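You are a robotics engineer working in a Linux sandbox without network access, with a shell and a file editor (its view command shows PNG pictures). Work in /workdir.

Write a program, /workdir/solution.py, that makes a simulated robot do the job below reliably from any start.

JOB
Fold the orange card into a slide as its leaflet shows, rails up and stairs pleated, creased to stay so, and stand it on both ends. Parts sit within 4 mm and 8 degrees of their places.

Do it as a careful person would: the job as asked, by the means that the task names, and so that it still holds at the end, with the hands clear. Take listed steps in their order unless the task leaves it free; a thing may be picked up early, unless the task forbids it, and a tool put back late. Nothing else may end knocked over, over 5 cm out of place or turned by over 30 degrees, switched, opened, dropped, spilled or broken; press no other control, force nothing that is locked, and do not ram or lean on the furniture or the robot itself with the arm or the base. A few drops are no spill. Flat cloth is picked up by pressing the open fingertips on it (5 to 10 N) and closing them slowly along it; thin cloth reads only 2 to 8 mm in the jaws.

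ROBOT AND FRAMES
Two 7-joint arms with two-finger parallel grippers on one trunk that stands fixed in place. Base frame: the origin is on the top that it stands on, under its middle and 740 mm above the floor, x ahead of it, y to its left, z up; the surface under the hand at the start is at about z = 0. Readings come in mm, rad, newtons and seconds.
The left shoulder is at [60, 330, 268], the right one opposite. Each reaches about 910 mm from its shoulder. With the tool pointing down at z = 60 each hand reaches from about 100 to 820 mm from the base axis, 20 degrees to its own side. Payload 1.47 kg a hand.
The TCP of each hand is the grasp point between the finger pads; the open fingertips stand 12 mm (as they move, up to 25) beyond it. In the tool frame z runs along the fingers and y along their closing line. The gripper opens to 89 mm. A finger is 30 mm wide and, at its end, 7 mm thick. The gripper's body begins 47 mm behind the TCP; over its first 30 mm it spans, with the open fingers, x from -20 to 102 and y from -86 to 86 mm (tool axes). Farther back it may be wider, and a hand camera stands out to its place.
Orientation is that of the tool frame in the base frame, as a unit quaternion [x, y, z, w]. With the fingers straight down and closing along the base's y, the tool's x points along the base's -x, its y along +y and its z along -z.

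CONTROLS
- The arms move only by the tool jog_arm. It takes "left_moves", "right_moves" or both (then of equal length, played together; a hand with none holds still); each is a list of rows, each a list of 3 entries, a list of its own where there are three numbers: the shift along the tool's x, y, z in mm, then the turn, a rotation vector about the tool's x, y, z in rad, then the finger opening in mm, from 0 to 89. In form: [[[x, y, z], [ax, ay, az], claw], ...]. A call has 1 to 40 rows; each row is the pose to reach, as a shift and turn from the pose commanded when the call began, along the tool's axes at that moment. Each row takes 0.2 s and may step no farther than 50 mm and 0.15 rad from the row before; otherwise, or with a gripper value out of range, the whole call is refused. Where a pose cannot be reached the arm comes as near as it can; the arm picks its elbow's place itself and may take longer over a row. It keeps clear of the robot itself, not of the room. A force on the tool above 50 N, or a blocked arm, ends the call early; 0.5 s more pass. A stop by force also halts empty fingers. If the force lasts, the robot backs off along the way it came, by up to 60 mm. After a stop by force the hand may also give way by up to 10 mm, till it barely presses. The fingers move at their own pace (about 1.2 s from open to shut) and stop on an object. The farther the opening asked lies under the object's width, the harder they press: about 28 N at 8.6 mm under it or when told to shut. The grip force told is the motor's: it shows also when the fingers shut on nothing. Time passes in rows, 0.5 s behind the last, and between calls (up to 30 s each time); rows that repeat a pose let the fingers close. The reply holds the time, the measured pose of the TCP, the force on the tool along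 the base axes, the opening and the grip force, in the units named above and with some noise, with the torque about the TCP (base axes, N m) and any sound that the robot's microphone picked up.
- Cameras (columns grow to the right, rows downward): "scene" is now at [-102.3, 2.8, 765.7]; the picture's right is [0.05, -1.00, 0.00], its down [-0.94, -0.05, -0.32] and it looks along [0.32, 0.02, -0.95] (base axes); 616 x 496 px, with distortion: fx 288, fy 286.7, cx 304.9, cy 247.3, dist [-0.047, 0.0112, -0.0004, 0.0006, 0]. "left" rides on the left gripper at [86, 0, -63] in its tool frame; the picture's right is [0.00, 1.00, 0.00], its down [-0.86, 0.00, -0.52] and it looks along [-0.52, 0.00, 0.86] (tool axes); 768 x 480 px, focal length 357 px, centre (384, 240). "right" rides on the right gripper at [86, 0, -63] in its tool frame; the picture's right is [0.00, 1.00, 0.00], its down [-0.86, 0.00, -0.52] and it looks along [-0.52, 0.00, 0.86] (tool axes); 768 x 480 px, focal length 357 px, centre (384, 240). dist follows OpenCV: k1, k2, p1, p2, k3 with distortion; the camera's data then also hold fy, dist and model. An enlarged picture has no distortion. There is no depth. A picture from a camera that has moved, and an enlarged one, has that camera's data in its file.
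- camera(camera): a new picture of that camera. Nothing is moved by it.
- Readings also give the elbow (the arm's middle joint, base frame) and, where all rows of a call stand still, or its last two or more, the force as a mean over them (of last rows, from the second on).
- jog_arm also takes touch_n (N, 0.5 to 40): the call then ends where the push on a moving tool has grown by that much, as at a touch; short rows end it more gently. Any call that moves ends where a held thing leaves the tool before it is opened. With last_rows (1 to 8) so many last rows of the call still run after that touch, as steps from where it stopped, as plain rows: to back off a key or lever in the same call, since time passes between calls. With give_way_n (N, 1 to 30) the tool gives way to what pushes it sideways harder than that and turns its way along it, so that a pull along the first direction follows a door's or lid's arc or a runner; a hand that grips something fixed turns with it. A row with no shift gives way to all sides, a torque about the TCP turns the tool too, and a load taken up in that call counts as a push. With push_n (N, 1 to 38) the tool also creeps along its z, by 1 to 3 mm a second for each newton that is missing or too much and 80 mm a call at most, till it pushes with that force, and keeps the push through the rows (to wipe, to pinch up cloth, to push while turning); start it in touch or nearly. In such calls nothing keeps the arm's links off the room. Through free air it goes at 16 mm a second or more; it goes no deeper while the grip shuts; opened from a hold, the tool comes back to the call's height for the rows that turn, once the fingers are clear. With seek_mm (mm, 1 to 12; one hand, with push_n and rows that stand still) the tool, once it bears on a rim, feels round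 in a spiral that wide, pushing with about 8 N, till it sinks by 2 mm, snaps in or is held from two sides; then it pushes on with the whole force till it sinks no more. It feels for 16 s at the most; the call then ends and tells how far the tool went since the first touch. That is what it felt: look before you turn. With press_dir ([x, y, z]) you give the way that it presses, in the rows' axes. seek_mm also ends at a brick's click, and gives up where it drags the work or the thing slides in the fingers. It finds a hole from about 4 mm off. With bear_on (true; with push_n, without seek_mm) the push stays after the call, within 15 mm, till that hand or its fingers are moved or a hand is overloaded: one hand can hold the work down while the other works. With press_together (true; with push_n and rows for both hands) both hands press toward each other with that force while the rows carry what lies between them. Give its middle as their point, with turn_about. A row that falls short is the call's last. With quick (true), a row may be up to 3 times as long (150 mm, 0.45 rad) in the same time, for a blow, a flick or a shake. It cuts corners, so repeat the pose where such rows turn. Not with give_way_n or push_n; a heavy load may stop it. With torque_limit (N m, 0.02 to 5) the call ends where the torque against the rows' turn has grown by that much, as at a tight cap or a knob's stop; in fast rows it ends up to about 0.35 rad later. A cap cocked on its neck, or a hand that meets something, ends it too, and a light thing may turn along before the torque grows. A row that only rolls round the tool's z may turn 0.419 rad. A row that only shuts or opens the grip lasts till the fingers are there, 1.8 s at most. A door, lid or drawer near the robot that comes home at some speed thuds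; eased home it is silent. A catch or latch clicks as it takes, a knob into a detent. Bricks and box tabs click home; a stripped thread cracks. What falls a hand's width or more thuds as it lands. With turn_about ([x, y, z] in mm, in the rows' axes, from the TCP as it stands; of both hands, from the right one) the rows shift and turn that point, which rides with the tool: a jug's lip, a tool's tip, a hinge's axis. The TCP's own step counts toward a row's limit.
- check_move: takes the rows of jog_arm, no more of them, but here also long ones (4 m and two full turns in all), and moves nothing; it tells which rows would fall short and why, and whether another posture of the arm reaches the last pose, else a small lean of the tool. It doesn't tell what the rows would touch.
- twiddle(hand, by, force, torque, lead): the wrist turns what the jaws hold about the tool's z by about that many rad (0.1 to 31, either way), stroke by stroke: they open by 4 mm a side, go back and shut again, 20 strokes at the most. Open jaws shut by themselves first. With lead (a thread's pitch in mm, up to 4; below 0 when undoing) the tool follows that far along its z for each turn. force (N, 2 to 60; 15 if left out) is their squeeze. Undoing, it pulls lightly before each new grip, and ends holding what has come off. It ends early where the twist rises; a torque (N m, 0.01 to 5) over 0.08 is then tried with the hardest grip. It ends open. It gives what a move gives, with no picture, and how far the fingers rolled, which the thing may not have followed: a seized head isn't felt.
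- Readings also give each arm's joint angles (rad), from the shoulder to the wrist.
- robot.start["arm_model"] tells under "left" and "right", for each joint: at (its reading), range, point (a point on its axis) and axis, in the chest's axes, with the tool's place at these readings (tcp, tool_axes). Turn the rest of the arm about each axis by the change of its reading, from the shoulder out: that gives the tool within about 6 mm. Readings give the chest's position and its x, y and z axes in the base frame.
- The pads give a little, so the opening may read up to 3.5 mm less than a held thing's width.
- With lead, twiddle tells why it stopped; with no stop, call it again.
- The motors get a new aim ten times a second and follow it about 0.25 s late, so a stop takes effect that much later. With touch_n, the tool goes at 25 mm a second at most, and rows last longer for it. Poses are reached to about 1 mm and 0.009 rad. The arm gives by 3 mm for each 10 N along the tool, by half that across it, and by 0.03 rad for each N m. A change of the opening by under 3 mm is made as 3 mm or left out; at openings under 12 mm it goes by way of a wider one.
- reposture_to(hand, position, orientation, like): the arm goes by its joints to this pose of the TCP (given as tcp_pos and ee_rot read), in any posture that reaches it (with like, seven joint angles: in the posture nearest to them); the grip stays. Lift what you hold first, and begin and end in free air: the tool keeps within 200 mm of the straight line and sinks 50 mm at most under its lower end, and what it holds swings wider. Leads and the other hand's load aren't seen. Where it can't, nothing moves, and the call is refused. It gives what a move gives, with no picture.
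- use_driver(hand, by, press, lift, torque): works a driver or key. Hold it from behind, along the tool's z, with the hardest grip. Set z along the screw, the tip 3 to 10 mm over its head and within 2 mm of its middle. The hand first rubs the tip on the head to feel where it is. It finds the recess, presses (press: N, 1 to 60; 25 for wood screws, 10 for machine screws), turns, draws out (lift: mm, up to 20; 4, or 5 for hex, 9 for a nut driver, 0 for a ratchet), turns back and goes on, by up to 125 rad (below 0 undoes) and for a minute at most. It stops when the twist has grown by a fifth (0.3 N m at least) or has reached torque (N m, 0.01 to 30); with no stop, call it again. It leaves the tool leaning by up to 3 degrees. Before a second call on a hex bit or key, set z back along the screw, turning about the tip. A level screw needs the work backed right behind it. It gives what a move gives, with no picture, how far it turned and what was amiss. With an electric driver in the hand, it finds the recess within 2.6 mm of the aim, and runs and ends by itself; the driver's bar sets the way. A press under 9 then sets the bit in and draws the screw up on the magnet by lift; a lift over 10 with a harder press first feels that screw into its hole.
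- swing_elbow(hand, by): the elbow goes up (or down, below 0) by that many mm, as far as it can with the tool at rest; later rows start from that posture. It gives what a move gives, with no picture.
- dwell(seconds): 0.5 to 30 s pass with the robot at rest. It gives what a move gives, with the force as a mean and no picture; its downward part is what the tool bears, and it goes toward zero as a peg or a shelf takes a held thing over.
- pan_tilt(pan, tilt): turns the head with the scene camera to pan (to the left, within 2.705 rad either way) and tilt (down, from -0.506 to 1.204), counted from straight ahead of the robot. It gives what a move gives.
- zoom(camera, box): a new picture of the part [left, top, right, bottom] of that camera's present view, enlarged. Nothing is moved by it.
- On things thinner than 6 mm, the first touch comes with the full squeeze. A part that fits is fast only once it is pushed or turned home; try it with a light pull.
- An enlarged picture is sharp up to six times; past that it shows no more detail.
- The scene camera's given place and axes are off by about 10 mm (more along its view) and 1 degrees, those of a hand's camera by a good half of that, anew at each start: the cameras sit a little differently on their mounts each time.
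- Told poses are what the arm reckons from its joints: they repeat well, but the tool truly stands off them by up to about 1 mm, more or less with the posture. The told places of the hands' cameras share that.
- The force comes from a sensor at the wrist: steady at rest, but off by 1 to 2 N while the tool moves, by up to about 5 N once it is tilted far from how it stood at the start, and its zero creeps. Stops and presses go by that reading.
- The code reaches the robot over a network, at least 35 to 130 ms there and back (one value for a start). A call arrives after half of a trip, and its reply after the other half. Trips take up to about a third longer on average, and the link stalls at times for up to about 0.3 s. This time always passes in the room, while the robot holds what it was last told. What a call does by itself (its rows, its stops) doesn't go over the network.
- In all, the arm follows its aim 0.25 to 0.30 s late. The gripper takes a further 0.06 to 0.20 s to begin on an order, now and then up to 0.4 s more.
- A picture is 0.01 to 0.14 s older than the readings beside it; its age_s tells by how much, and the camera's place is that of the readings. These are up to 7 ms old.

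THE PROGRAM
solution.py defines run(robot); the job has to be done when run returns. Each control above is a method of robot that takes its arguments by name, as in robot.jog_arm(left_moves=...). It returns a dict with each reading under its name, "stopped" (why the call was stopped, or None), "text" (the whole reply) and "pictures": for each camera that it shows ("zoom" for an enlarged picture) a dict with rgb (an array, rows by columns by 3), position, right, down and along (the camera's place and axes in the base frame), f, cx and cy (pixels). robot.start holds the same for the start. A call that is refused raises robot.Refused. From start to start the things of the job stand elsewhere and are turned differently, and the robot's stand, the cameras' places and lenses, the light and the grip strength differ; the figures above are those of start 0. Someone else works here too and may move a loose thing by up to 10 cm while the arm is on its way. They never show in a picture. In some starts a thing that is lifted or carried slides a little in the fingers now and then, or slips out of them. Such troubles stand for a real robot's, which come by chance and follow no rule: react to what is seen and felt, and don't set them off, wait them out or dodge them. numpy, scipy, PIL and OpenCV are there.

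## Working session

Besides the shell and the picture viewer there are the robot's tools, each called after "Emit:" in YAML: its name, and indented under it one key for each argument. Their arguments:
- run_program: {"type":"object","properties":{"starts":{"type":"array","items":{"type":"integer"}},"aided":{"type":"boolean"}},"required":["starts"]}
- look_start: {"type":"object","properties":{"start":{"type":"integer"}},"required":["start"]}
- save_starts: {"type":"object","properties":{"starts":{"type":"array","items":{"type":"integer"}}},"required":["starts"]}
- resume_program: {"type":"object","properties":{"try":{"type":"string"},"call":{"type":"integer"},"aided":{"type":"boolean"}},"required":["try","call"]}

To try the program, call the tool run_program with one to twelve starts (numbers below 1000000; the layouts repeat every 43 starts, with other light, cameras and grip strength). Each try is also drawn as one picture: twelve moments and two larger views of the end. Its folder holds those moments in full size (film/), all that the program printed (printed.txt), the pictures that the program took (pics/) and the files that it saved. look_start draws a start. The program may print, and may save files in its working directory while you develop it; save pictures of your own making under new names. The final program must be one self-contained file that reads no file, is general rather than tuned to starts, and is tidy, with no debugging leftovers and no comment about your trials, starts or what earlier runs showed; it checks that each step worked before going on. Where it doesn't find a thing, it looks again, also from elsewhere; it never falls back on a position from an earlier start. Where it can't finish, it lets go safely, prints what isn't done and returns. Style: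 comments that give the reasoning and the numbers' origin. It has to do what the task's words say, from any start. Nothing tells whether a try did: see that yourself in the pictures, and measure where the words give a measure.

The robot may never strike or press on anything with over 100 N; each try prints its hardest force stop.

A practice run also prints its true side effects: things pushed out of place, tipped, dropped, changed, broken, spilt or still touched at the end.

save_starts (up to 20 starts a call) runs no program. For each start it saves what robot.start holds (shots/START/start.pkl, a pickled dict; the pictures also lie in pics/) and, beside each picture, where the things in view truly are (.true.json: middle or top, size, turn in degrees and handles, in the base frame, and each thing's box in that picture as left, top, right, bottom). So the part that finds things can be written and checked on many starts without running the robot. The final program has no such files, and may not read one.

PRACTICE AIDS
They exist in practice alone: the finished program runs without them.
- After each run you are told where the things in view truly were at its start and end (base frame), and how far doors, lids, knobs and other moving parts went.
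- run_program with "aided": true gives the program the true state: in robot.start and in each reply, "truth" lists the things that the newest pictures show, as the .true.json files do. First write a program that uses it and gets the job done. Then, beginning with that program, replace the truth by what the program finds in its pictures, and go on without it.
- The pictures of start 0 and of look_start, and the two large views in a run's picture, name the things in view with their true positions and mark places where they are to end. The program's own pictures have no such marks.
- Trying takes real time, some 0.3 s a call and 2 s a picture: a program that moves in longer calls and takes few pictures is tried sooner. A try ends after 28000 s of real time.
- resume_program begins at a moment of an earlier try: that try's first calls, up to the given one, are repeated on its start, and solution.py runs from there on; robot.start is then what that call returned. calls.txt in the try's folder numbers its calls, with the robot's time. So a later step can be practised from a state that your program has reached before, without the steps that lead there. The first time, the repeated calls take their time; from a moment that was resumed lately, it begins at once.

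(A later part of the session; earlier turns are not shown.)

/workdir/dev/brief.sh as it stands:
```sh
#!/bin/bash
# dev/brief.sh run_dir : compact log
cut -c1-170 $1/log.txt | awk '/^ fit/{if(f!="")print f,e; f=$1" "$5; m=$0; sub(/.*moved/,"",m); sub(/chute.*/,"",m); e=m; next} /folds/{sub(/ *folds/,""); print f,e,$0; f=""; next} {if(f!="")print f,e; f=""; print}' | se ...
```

```bash
cd /workdir; for s in 22 1; do echo "== $s"; dev/brief.sh runs/068_start$s | sed -n '/bend_platform/,/hand_over \[182.0\] t[6-9]/p' | cut -c1-150; done
```

```text
== 22
> bend_platform [] t454 call 252
fit24 0.99 [ 0.2 0.5 -0.3] [-0.8 -0.1 -0.3] [-0.5 0. -0. -0.2 -0.2 0. 84.6 90. ] true [-0.4, -0.2, -0.0, 0.0, -0.0, -0.0, 86.3, 86.8]
> __init__  t490 call 263
fit25 1.00 [0.5 1.7 0.3] [-0.4 0.1 0.2] [-50. -0.1 0.2 -0.2 -0.2 0. 84.6 90. ] true [-49.9, -0.3, -0.1, -0.0, -0.0, -0.0, 86.3, 86.8]
[array([-0.8, -0.6, 0.9, 2.1, 2. , 1.5, -0.1]), array([-2.1, 0.5, 2. , 2. , 1.2, 1.5, -0.2])]
> pleat [1] t513 call 279
fit26 0.97 [-1.1 -0.4 0. ] [ 0. 0. -0.3] [-50.2 -84.1 -0. 0. -0. 0.1 84.6 90. ] true [-49.9, -84.0, -0.3, -0.0, -0.0, -0.0, 86.3, 86.8]
> pleat [2] t542 call 288
fit27 1.00 [-0.8 -0.6 0. ] [ 0.3 -0. -0.1] [-50.3 -80.9 84.3 -0.1 -0. 0.1 84.6 90. ] true [-49.9, -80.7, 83.9, -0.0, -0.0, -0.0, 86.3, 86.8]
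> pleat [3] t572 call 297
fit28 1.00 [0. 0.3 0. ] [ 0. 0. -0.1] [-50.3 -82.8 82.2 -83.3 -0. 0.1 84.6 90. ] true [-49.9, -83.0, 81.7, -83.1, -0.0, -0.0, 86.3, 86.8]
> pleat [4] t602 call 306
fit29 0.99 [-0.1 -0.1 -0. ] [ 0.1 -0. 0.1] [-50.3 -82.7 84. -79.2 82. 0. 84.6 90. ] true [-49.9, -83.7, 84.9, -79.5, 82.0, 0.0, 86.3, 86.8]
> pleat [5] t635 call 316
fit30 1.00 [-0.3 0.4 0.1] [ 0.1 0.1 -0.1] [-50.4 -85.2 84.6 -84.3 81.8 -84. 84.6 90. ] true [-49.9, -86.2, 85.3, -84.4, 82.3, -83.4, 86.3, 86.8]
> hand_over [182.0] t671 call 326
== 1
> bend_platform [] t529 call 282
fit30 0.94 [-0. -0.9 0.2] [-0.9 0. 0.2] [-0.4 -0.3 -0.1 -0.1 -0. -0. 85.9 88. ] true [-0.5, -0.1, -0.0, -0.0, -0.0, -0.0, 85.7, 88.3]
> __init__  t566 call 293
fit31 0.98 [-3.5 3.2 -1.5] [-0.6 -0.3 0.1] [-50.1 0.4 0.5 -0.6 -0. -0. 85.9 88. ] true [-50.0, -0.3, -0.1, -0.0, -0.0, -0.0, 85.7, 88.2]
> hand_over [182.0] t589 call 310
fit32 0.99 [ 1.8 -3.5 0.3] [0.4 0.1 0.5] [-50.4 -0.2 -0.5 -0.4 -0. -0. 85.9 88. ] true [-50.0, -0.3, -0.1, -0.0, -0.0, -0.0, 85.7, 88.2]
> hand_over [176.5] t598 call 316
fit33 0.56 [-0.6 -0.1 -0.7] [-0.2 -0.2 -0. ] [-50.4 0.1 -1.2 -0.4 -0. -0. 85.9 88. ] true [-40.1, -0.3, -0.1, -0.0, -0.0, -0.0, 85.7, 88.2]
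fit34 0.92 [-2.4 1.9 -0.6] [ 0. -0.1 -0.2] [-40.3 0.2 -1.4 -0.5 -0. -0. 85.9 88. ] true [-40.1, -0.3, -0.1, -0.0, -0.0, -0.0, 85.7, 88.2]
[array([-2.4, 0.6, 2.3, 2.2, 1.2, 1.5, -0.2]), array([-0.8, -0.6, 1. , 2.1, 2.1, 1.6, -0.1])]
> pleat [1] t605 call 322
fit35 0.98 [ 3.4 -1.2 -0.4] [-0.5 -0.1 0.1] [-37.7 -83.7 -0.1 -0.2 0.2 0.2 85.9 88. ] true [-38.3, -84.0, 0.4, -0.0, -0.0, -0.0, 85.7, 88.2]
> pleat [2] t636 call 331
fit36 0.96 [ 0.6 -1. -0.7] [ 0.1 -0.1 0.1] [-37.2 -85.1 87.5 0.1 0.2 0.2 85.9 88. ] true [-38.0, -85.0, 88.0, 0.2, -0.0, -0.0, 85.7, 88.2]
> pleat [3] t667 call 340
fit37 0.97 [ 0.2 -1.2 -0.7] [-0.1 -0.2 0.3] [-37.1 -85.1 85. -83.4 -0.1 0.3 85.9 88. ] true [-38.0, -85.4, 86.0, -83.6, -0.0, -0.0, 85.7, 88.2]
> pleat [4] t697 call 349
fit38 0.97 [ 0. -0.7 -0.6] [-0.1 -0.2 0.2] [-36.9 -86.3 88.2 -84.3 87.4 0. 85.9 88. ] true [-38.0, -86.5, 89.1, -84.5, 87.9, -0.1, 85.7, 88.2]
> pleat [5] t731 call 359
fit39 0.97 [-0.1 -0.3 -0.7] [ 0.1 -0.1 0.1] [-36.8 -86.7 89.1 -84.2 86.9 -82.7 85.9 88. ] true [-38.0, -86.3, 89.4, -84.5, 88.1, -83.5, 85.7, 88.2]
> hand_over [182.0] t767 call 369
```

```bash
cd /workdir; ls; ls src dev; wc -l src/*.py
```

```text
__pycache__
dev
pics
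runs
shots
solution.py
src
start0
dev:
brief.sh
chain.py
ck.py
data.py
dbg.py
e1.py
e10.py
e11.py
e12.py
e13.py
e14.py
e15.py
e16.py
e17.py
e18.py
e2.py
e3.py
e4.py
e5.py
e6.py
e7.py
e8.py
e9.py
f0.py
g_plan_v1.py.txt
g_plan_v2.py.txt
grid.py
kin0.py
lib0.py
log.sh
mk.sh
mk2.sh
model26.py
mont.py
pick26.py
r1.py
r2.py
r3.py
r4.py
s1.py
s2.py
s3.py
stat.py
statics.py
t_carve.py
t_dbg.py
t_maps.py
t_maps2.py
t_plan.py
t_post.py
t_reach.py
t_side.py
t_spot.py
t_stage.py
t_stage2.py
t_stage3.py
t_toys.py
tr.py

src:
a_geom.py
b_card.py
c_arm.py
d_room.py
e_view.py
f_rig.py
g_plan.py
h_fetch.py
i_fold.py
j_stand.py
  112 src/a_geom.py
   51 src/b_card.py
  114 src/c_arm.py
  106 src/d_room.py
  222 src/e_view.py
  253 src/f_rig.py
  212 src/g_plan.py
  197 src/h_fetch.py
  300 src/i_fold.py
   91 src/j_stand.py
 1658 total
```

```bash
cd /workdir; cat src/a_geom.py src/b_card.py src/c_arm.py src/d_room.py
```

```text
"""Fold the orange card into a slide and stand it on the table.

The flat card cannot be pinched off the table, so one hand shoves it until the chute's foot juts over the
table's open edge, where the first hand takes it by its faces. It is folded in the air, in the leaflet's
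order: the second hand raises both rails and bends the platform, keeps hold of the platform while the first
hand pleats the stairs, and stands the slide on a free spot. Before and after each step a model of the card
is fitted to the pictures.

Lengths are in mm, fold angles in degrees, all other angles in rad. Poses are 4 x 4 matrices.
"""
import itertools
from contextlib import suppress

import cv2
import numpy as np
from scipy import ndimage
from scipy.linalg import block_diag
from scipy.spatial.transform import Rotation

SIDES = ('left', 'right')
X, Y, Z = np.eye(3)


class Trouble(Exception):
    """A step did not work out."""


class Missed(Trouble):
    """The fingers shut on nothing."""


class NoWay(Trouble):
    """An arm cannot get where it should; nothing has gone wrong with the card."""


# ------------------------------------------------------------------------------------------------ poses

def unit(v):
    v = np.asarray(v, float)
    return v / np.linalg.norm(v, axis=-1, keepdims=True)


def pose(rot=np.eye(3), at=(0, 0, 0)):
    rot, at = np.asarray(rot, float), np.asarray(at, float)
    out = np.zeros(np.broadcast_shapes(rot.shape[:-2], at.shape[:-1]) + (4, 4))
    out[..., :3, :3], out[..., :3, 3], out[..., 3, 3] = rot, at, 1
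    return out


def shift(x=0., y=0., z=0.):
    return pose(at=np.stack(np.broadcast_arrays(x, y, z), -1))


def turn(axis, angle, through=(0, 0, 0)):
    """A turn by angle (a number or an array of them) about the line along axis through a point."""
    vectors = np.multiply.outer(angle, unit(axis))
    rot = Rotation.from_rotvec(vectors.reshape(-1, 3)).as_matrix().reshape(vectors.shape + (3,))
    return pose(rot, through - rot @ np.asarray(through, float))


def twist(v):
    """The pose made of a shift v[:3] and a rotation vector v[3:]."""
    return pose(Rotation.from_rotvec(v[..., 3:]).as_matrix(), v[..., :3])


def rotvec(frame):
    return Rotation.from_matrix(frame[..., :3, :3]).as_rotvec()


def inv(frame):
    rot = np.swapaxes(frame[..., :3, :3], -1, -2)
    return pose(rot, -(rot @ frame[..., :3, 3:])[..., 0])


def apply(frame, points):
    return points @ np.swapaxes(frame[..., :3, :3], -1, -2) + frame[..., None, :3, 3]


def apart(a, b):
    """Distance and angle between two poses."""
    step = inv(a) @ b
    return np.linalg.norm(step[..., :3, 3], axis=-1), np.linalg.norm(rotvec(step), axis=-1)


def route(poses, mm=30., rad=.12):
    """Straight legs through the poses, cut into short steps; the first pose is left out."""
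    steps = []
    for a, b in zip(poses, poses[1:]):
        far, wide = apart(a, b)
        count = int(max(1, np.ceil(far.max() / mm), np.ceil(wide.max() / rad)))
        spin = rotvec(inv(a) @ b)
        for s in np.arange(1, count + 1) / count:
            steps.append(pose(at=s * (b - a)[..., :3, 3]) @ a @ pose(Rotation.from_rotvec(s * spin).as_matrix()))
    return steps


def on_table(x, y, yaw, z=0.):
    return shift(x, y, z) @ turn(Z, yaw)


def heading(frame):
    return np.arctan2(frame[..., 1, 0], frame[..., 0, 0])


def wrap(angle):
    return (angle + np.pi) % (2 * np.pi) - np.pi


def at_height(frame, z):
    return shift(z=z - frame[..., 2, 3]) @ frame


# ------------------------------------------------------------------------------------------------- card
# The card's frame lies in its mid-plane: x runs from the chute's foot to the stairs' foot and z stands on
# the printed face. Sizes were measured in enlarged pictures. A fold counts positive towards the printed face.

THICK, HALF, RAIL = 1.8, 24., 17.                # thickness, half the strip's width, a rail's height
CUTS = (0., 160., 204., 232., 260., 288., 316., 344.)     # the chute's foot, six creases, the stairs' foot
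TREAD = 28.
# Panel 0 is the chute, 1 the platform, 2 to 6 the stairs, 7 and 8 the rails at +y and -y. Fold i turns panel i + 1.
PANELS = [np.array([[a, -HALF, 0], [b, -HALF, 0], [b, HALF, 0], [a, HALF, 0]]) for a, b in zip(CUTS, CUTS[1:])]
PANELS += [np.array([[3, s * HALF, 0], [156, s * HALF, 0], [149, s * (HALF + RAIL), 0], [15, s * (HALF + RAIL), 0]])[::s]
           for s in (1, -1)]
CREASES = [((x, 0, 0), -Y) for x in CUTS[1:-1]] + [((0, s * HALF, 0), s * X) for s in (1, -1)]
RAIL_FOLD = {1: 6, -1: 7}
CHUTE, PLATFORM = 0, 1
FOLD_NAMES = ('platform', 'top riser', 'upper tread', 'middle riser', 'lower tread', 'bottom riser',
              'one rail', 'other rail')
LEAFLET = np.array([-42., -94., 94., -94., 94., -94., 92., 92.])        # the finished slide's folds
FLAT = np.zeros(8)
ACROSS = np.arange(8) < 6                        # the folds that run across the strip


def panel_frames(folds, anchor=CHUTE):
    """For each panel the pose that takes it from the flat card to the folded one; the anchor stays put."""
    frames = [np.eye(4)]
    for i, (point, axis) in enumerate(CREASES):
        frames.append(frames[i if i < 6 else 0] @ turn(axis, np.radians(folds[i]), point))
    return inv(frames[anchor]) @ np.array(frames)


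def rim_points(step):
    """Points along every panel's rim: panel, place, direction of the rim and outward direction."""
    rows = []
    for index, corners in enumerate(PANELS):
        for a, b in zip(corners, np.roll(corners, -1, 0)):
            count = max(1, round(np.linalg.norm(b - a) / step))
            along = unit(b - a)
            rows += [(index, a + (b - a) * (k + .5) / count, along, np.cross(along, Z)) for k in range(count)]
    return [np.array(column) for column in zip(*rows)]


def card_balls(folds, anchor=CHUTE):
    """Balls (x, y, z, radius) that stand for the card when a way is checked."""
    panel, place, _, _ = rim_points(45.)
    points = apply(panel_frames(folds, anchor)[panel], place[:, None])[:, 0]
    return np.c_[points, np.full(len(points), 10.)]


def moved(frame, balls):
    return np.c_[apply(frame, balls[:, :3]), balls[:, 3]]


# --------------------------------------------------------------------------------------- arms and hands

def tip(gap):
    """How far the fingertips stand beyond the TCP: they swing on 55 mm links (12 mm open, 24.5 mm shut)."""
    return np.sqrt(55 ** 2 - (gap / 2 - 9) ** 2) - 29.9


def fingers_at(point, along, camera, gap=THICK):
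    """The tool's pose with the fingertips at point, the fingers along along and the camera towards camera."""
    return pose(np.c_[camera, np.cross(along, camera), along], point - tip(gap) * np.asarray(along))


FINGER_BALLS = 8


def hand_balls(gap):
    """Balls in the tool's frame that cover the gripper as pictures show it; the fingers' come first."""
    y, z = gap / 2, tip(gap)
    pairs = [(-8, y + 4, z - 6, 7), (8, y + 4, z - 6, 7), (0, y + 7, z - 22, 15), (0, y + 13, z - 46, 16),
             (0, 42 + .28 * gap, -62, 20), (0, 22, -80, 33), (0, 20, -120, 37)]
    return np.array([(x, s * y, z, r) for x, y, z, r in pairs for s in (1, -1)]
                    + [(94, 0, -77, 29), (60, 0, -105, 22), (-45, 0, -98, 26), (0, 0, -165, 44)])


# Balls on the right arm's links: (joint that carries it, x, y, z, radius), from the shoulder with all joints at zero.
# The left arm is its mirror image.
LINK_BALLS = np.array([(1, 0, 0, 0, 56), (1, 0, 88, 0, 56), (1, 0, 88, 55, 54), (1, 0, 75, 105, 52), (1, 0, 15, 125, 56),
                       (1, 0, 0, 175, 52), (2, 15, -15, 230, 56),
                       (3, 52, 25, 293, 50), (3, 52, -55, 293, 52), (3, -5, -50, 365, 48), (3, -25, 0, 390, 52),
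                       (3, -25, 0, 445, 50),
                       (4, -25, 0, 505, 50), (4, -25, 0, 570, 55), (4, -25, 38, 635, 45), (4, -25, -38, 635, 45),
                       (5, -101, 0, 625, 45), (5, -101, 0, 670, 45)])
SHOULDER, UPPER_ARM, WRIST = 5, 7, 14       # so many balls make the shoulder and the upper arm; here the wrist begins
JOINT_ROOM = .08                # kept free at both ends of each joint's range


class Arm:
    """Kinematics of one arm from robot.start, for many postures at once."""

    def __init__(self, start, side):
        model = start['arm_model'][side]
        frame = pose(np.transpose(start['chest axes']), start['chest position'])
        points, axes = [], []
        for point, axis, reading in zip(model['point'], model['axis'], model['at']):
            points.append(apply(frame, np.array([point]))[0])
            axes.append(unit(frame[:3, :3] @ axis))
            frame = frame @ turn(axis, -reading, point)
        self.points, self.axes = np.array(points), np.array(axes)
        self.zero = frame @ pose(Rotation.from_matrix(np.transpose(model['tool_axes'])).as_matrix(), model['tcp'])
        self.low, self.high = np.transpose(model['range'])
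        self.centres = self.points[1] + LINK_BALLS[:, 1:4] * (1, 1 if side == 'right' else -1, 1)
        self.cross = np.array([np.cross(np.eye(3), axis) for axis in self.axes])

    def links(self, q):
        q = np.asarray(q)[..., None, None]
        rot = np.eye(3) + np.sin(q) * self.cross + (1 - np.cos(q)) * (self.cross @ self.cross)
        frames = pose(rot, self.points - (rot @ self.points[:, :, None])[..., 0])
        for i in range(1, 7):
            frames[..., i, :, :] = frames[..., i - 1, :, :] @ frames[..., i, :, :]
        return frames

    def tool(self, q):
        return self.links(q)[..., 6, :, :] @ self.zero

    def seeds(self, count, random):
        return random.uniform(self.low + .3, self.high - .3, (count, 7))

    def room(self, q):
        """How far each joint may still go."""
        return np.minimum(q - self.low, self.high - q) - JOINT_ROOM

    def solve(self, goal, q, rounds):
        """Least-motion steps from q towards goal, as jog_arm takes them. Gives the postures and the miss in mm."""
        for count in range(rounds + 1):
            frames = self.links(q)
            tool = frames[..., 6, :, :] @ self.zero
            spin = np.cross(tool[..., :3, :3], goal[..., :3, :3], axis=-2).sum(-1) / 2
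            error = np.concatenate([(goal - tool)[..., :3, 3] / 300, spin], -1)     # 300 mm weigh as much as 1 rad
            if count == rounds:
                flipped = (tool[..., :3, :3] * goal[..., :3, :3]).sum((-1, -2)) < 1
                return q, 300 * (np.linalg.norm(error, axis=-1) + flipped)
            axes = (frames[..., :3, :3] @ self.axes[:, :, None])[..., 0]
            levers = tool[..., None, :3, 3] - apply(frames, self.points[:, None])[..., 0, :]
            rates = np.concatenate([np.cross(axes, levers) / 300, axes], -1)
            damping = (1e-4 + .05 * (error ** 2).sum(-1))[..., None, None] * np.eye(6)
            step = (rates @ np.linalg.solve(np.swapaxes(rates, -1, -2) @ rates + damping, error[..., None]))[..., 0]
            q = np.clip(q + step / np.maximum(1, abs(step).max(-1, keepdims=True) / .4), self.low, self.high)

    def track(self, q, path):
        """The postures (path's steps, starts, 7) in which the tool follows path from each of q, and how much
        room is left to the joints' ends; that is negative where it cannot follow, or only by a sudden swing."""
        postures, room = [], np.full(len(q), np.inf)
        for goal in path:
            new, miss = self.solve(goal, q, 3)
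            room = np.minimum(room, self.room(new).min(-1))
            room[(miss > 1) | (abs(new - q).max(-1) > .5)] = -1
            postures.append(q := new)
        return np.array(postures), room

    def balls(self, q, carried):
        """Centres and radii of the balls on the links, followed by those that ride on the tool."""
        frames = self.links(q)
        own = apply(frames[..., LINK_BALLS[:, 0], :, :], self.centres[:, None])[..., 0, :]
        riding = apply(frames[..., 6, :, :] @ self.zero, carried[:, :3])
        return np.concatenate([own, riding], -2), np.r_[LINK_BALLS[:, 4], carried[:, 3]]


def ball_gaps(centres, radii, others, other_radii):
    """The smallest gap between two sets of balls."""
    squares = ((centres ** 2).sum(-1)[..., None] + (others ** 2).sum(-1)[..., None, :]
               - 2 * centres @ np.swapaxes(others, -1, -2))
    return (np.sqrt(np.maximum(squares, 0)) - radii[:, None] - other_radii).min((-1, -2))


# ------------------------------------------------------------------------------------------------- room

CELL = 4.
GRID = np.stack(np.meshgrid(np.arange(-800, 800, CELL), np.arange(-900, 900, CELL), [0.], indexing='ij'), -1)[:, :, 0]
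CLUTTER = 280.          # the tallest thing on the table is the leaflet, 265 mm
TOYS = 125.             # more than the toys on their holders are high, and than the holders reach beyond them
HOVER = 350.            # a hand that points down clears it with its TCP this high
DEPTH = 800.            # the table from its open edge to the wall
SPACE = 8.              # spacing of the table of distances
MARGIN = 12.            # the least clearance of a planned way; half of it is for the cameras' error
# The robot's own stand as upright boxes with round corners, measured in side views:
# middle (x, y), half the sides (x, y) without the corners, the corners' radius, foot and top.
STAND = [(0, 0, 0, 0, 50, 0, 50), (0, 0, 0, 0, 36, 0, 82), (-16, 0, 85, 21, 4, 82, 107), (-70, 0, 0, 0, 25, 82, 120)]
STAND += [(-.27 * (z - 95), 0, 16, 12, 4, z, z + 30) for z in range(100, 680, 30)]              # the leaning mast
for _y in (330, -330):      # each arm's foot (as stout as check_move takes it to be), its column and its plugs
    STAND += [(60, _y, 0, 0, 67, 0, 100), (60, _y, 0, 0, 52, 0, 230), (25, _y, 35, 0, 26, 15, 75)]
HEAD = (-150, 0, 20, 0, 66, 684, 850)
# Balls that roughly fill the stand, to tell what it hides from a camera.
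STAND_BALLS = np.array([(x + dx, y, z, wide + radius + 3) for x, y, long, wide, radius, foot, top in STAND
                        for dx in np.linspace(wide - long, long - wide, 1 + (long - wide) // 12)
                        for z in np.arange(foot + 10, top, 25)])


def cell_of(points):
    return (points[..., :2] - GRID[0, 0, :2]) / CELL


def patch_sizes(mask):
    """For each cell the side of a square as large as the patch of the mask that it belongs to."""
    labels, _ = ndimage.label(mask)
    return mask * CELL * np.sqrt(np.bincount(labels.ravel()))[labels]


class Room:
    """Where the table is bare, where it ends, and how far any point is from all that must not be touched.

    A place up to the leaflet's height is free if some view shows bare table through it, or bare table lies under it."""

    def __init__(self, views, covered=False):
        """covered marks the cells under the card."""
        # The cells round the stand's feet are hidden by the robot itself.
        feet = np.linalg.norm(GRID, axis=-1) < 130
        for y in (330, -330):
            feet |= np.linalg.norm(GRID - (60, y, 0), axis=-1) < 110
        covered = ndimage.binary_dilation(covered & np.ones_like(feet), iterations=2)
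        grounds, toys = [], np.zeros_like(feet)
        for view in views:
            wood, orange = view.wood_and_orange()
            ground = ndimage.binary_opening(wood | orange & covered, iterations=2)
            # The leaflet's drawings are as warm as wood, but small.
            grounds.append(ground & (patch_sizes(ground) > 130))
            # An orange toy has wood round most of its rim, and an orange drawing has paper.
            spots, count = ndimage.label(ndimage.binary_opening(orange & ~covered, iterations=2))
            rim = (spots > 0) & ~ndimage.binary_erosion(spots)
            votes = ndimage.binary_dilation(grounds[-1], iterations=2) - .4
            toys |= np.bincount(spots[rim], votes[rim], count + 1)[spots] > 0
        # So are the door and far furniture, but they do not hang together with the table.
        wood = np.any(grounds, 0)
        labels, _ = ndimage.label(wood | feet)
        wood &= labels == np.bincount(labels[wood], minlength=1).argmax()
        if wood.sum() * CELL ** 2 < 300 ** 2:
            raise Trouble('the table is not to be seen')

        # The robot is mounted at the table's open side, so that is the nearest edge; the wall is at the opposite one.
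        hull = cv2.convexHull(GRID[wood][:, :2].astype(np.float32))[:, 0]
        angles = np.radians(np.arange(0, 360, .2))
        normals = np.c_[np.cos(angles), np.sin(angles)]
        extent = (hull @ normals.T).max(0)
        self.outward, self.edge = np.r_[normals[extent.argmin()], 0], extent.min()

        self.bare = wood | feet | covered
        blocked = ndimage.binary_opening(~self.bare & (self.beyond_edge(GRID) < -16), iterations=2)
        # Toys lie on holders of the table's own wood, so the table counts as taken all round anything orange.
        toys = cv2.distanceTransform(np.uint8(~toys), cv2.DIST_L2, 0) * CELL < TOYS
        step = round(SPACE / CELL)
        plan = GRID[::step, ::step, None].astype(np.float32)
        z = np.arange(-120, 1000, SPACE, dtype=np.float32)
        field = np.maximum(DEPTH + self.beyond_edge(plan), 0 * z).astype(np.float32)
        grounds = [ndimage.binary_erosion(ground & wood).astype(np.float32) for ground in grounds]
        for level in np.arange(0, CLUTTER, 20, dtype=np.float32):
            solid = blocked.copy()
            for view, ground in zip(views, grounds):
                eye = view.frame[:3, 3]
                behind = eye + (GRID - eye) * eye[2] / max(eye[2] - level, 1)
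                solid &= view.sample(ground, cell_of(behind)[..., ::-1]) < 1
            solid |= toys & (level < TOYS)
            sideways = CELL * cv2.distanceTransform(np.uint8(~solid), cv2.DIST_L2, 0)[::step, ::step, None]
            field = np.minimum(field, np.hypot(sideways, np.maximum(abs(z - level - 10) - 10, 0)))
        for x, y, long, wide, radius, foot, top in STAND + [HEAD]:
            sideways = np.linalg.norm(np.maximum(abs(plan[..., :2] - np.float32([x, y])) - np.float32([long, wide]), 0), axis=-1)
            outside = np.hypot(np.maximum(sideways - radius, 0), np.maximum(0, np.maximum(foot - z, z - top)))
            field = np.minimum(field, outside + np.minimum(outside, MARGIN / 2))    # no camera is needed to place the stand
        self.field, self.corner = field, np.r_[GRID[0, 0, :2], z[0]]

    def beyond_edge(self, points):
        return points @ self.outward - self.edge

    def to_things(self, points):
        """Distance to the things on the table, the wall and the robot's stand."""
        index = ((points - self.corner) / SPACE).reshape(-1, 3).T
        return ndimage.map_coordinates(self.field, index, order=1, mode='nearest').reshape(points.shape[:-1])

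    def to_table(self, points):
        return np.hypot(np.maximum(self.beyond_edge(points), 0), np.maximum(points[..., 2], 0))
```

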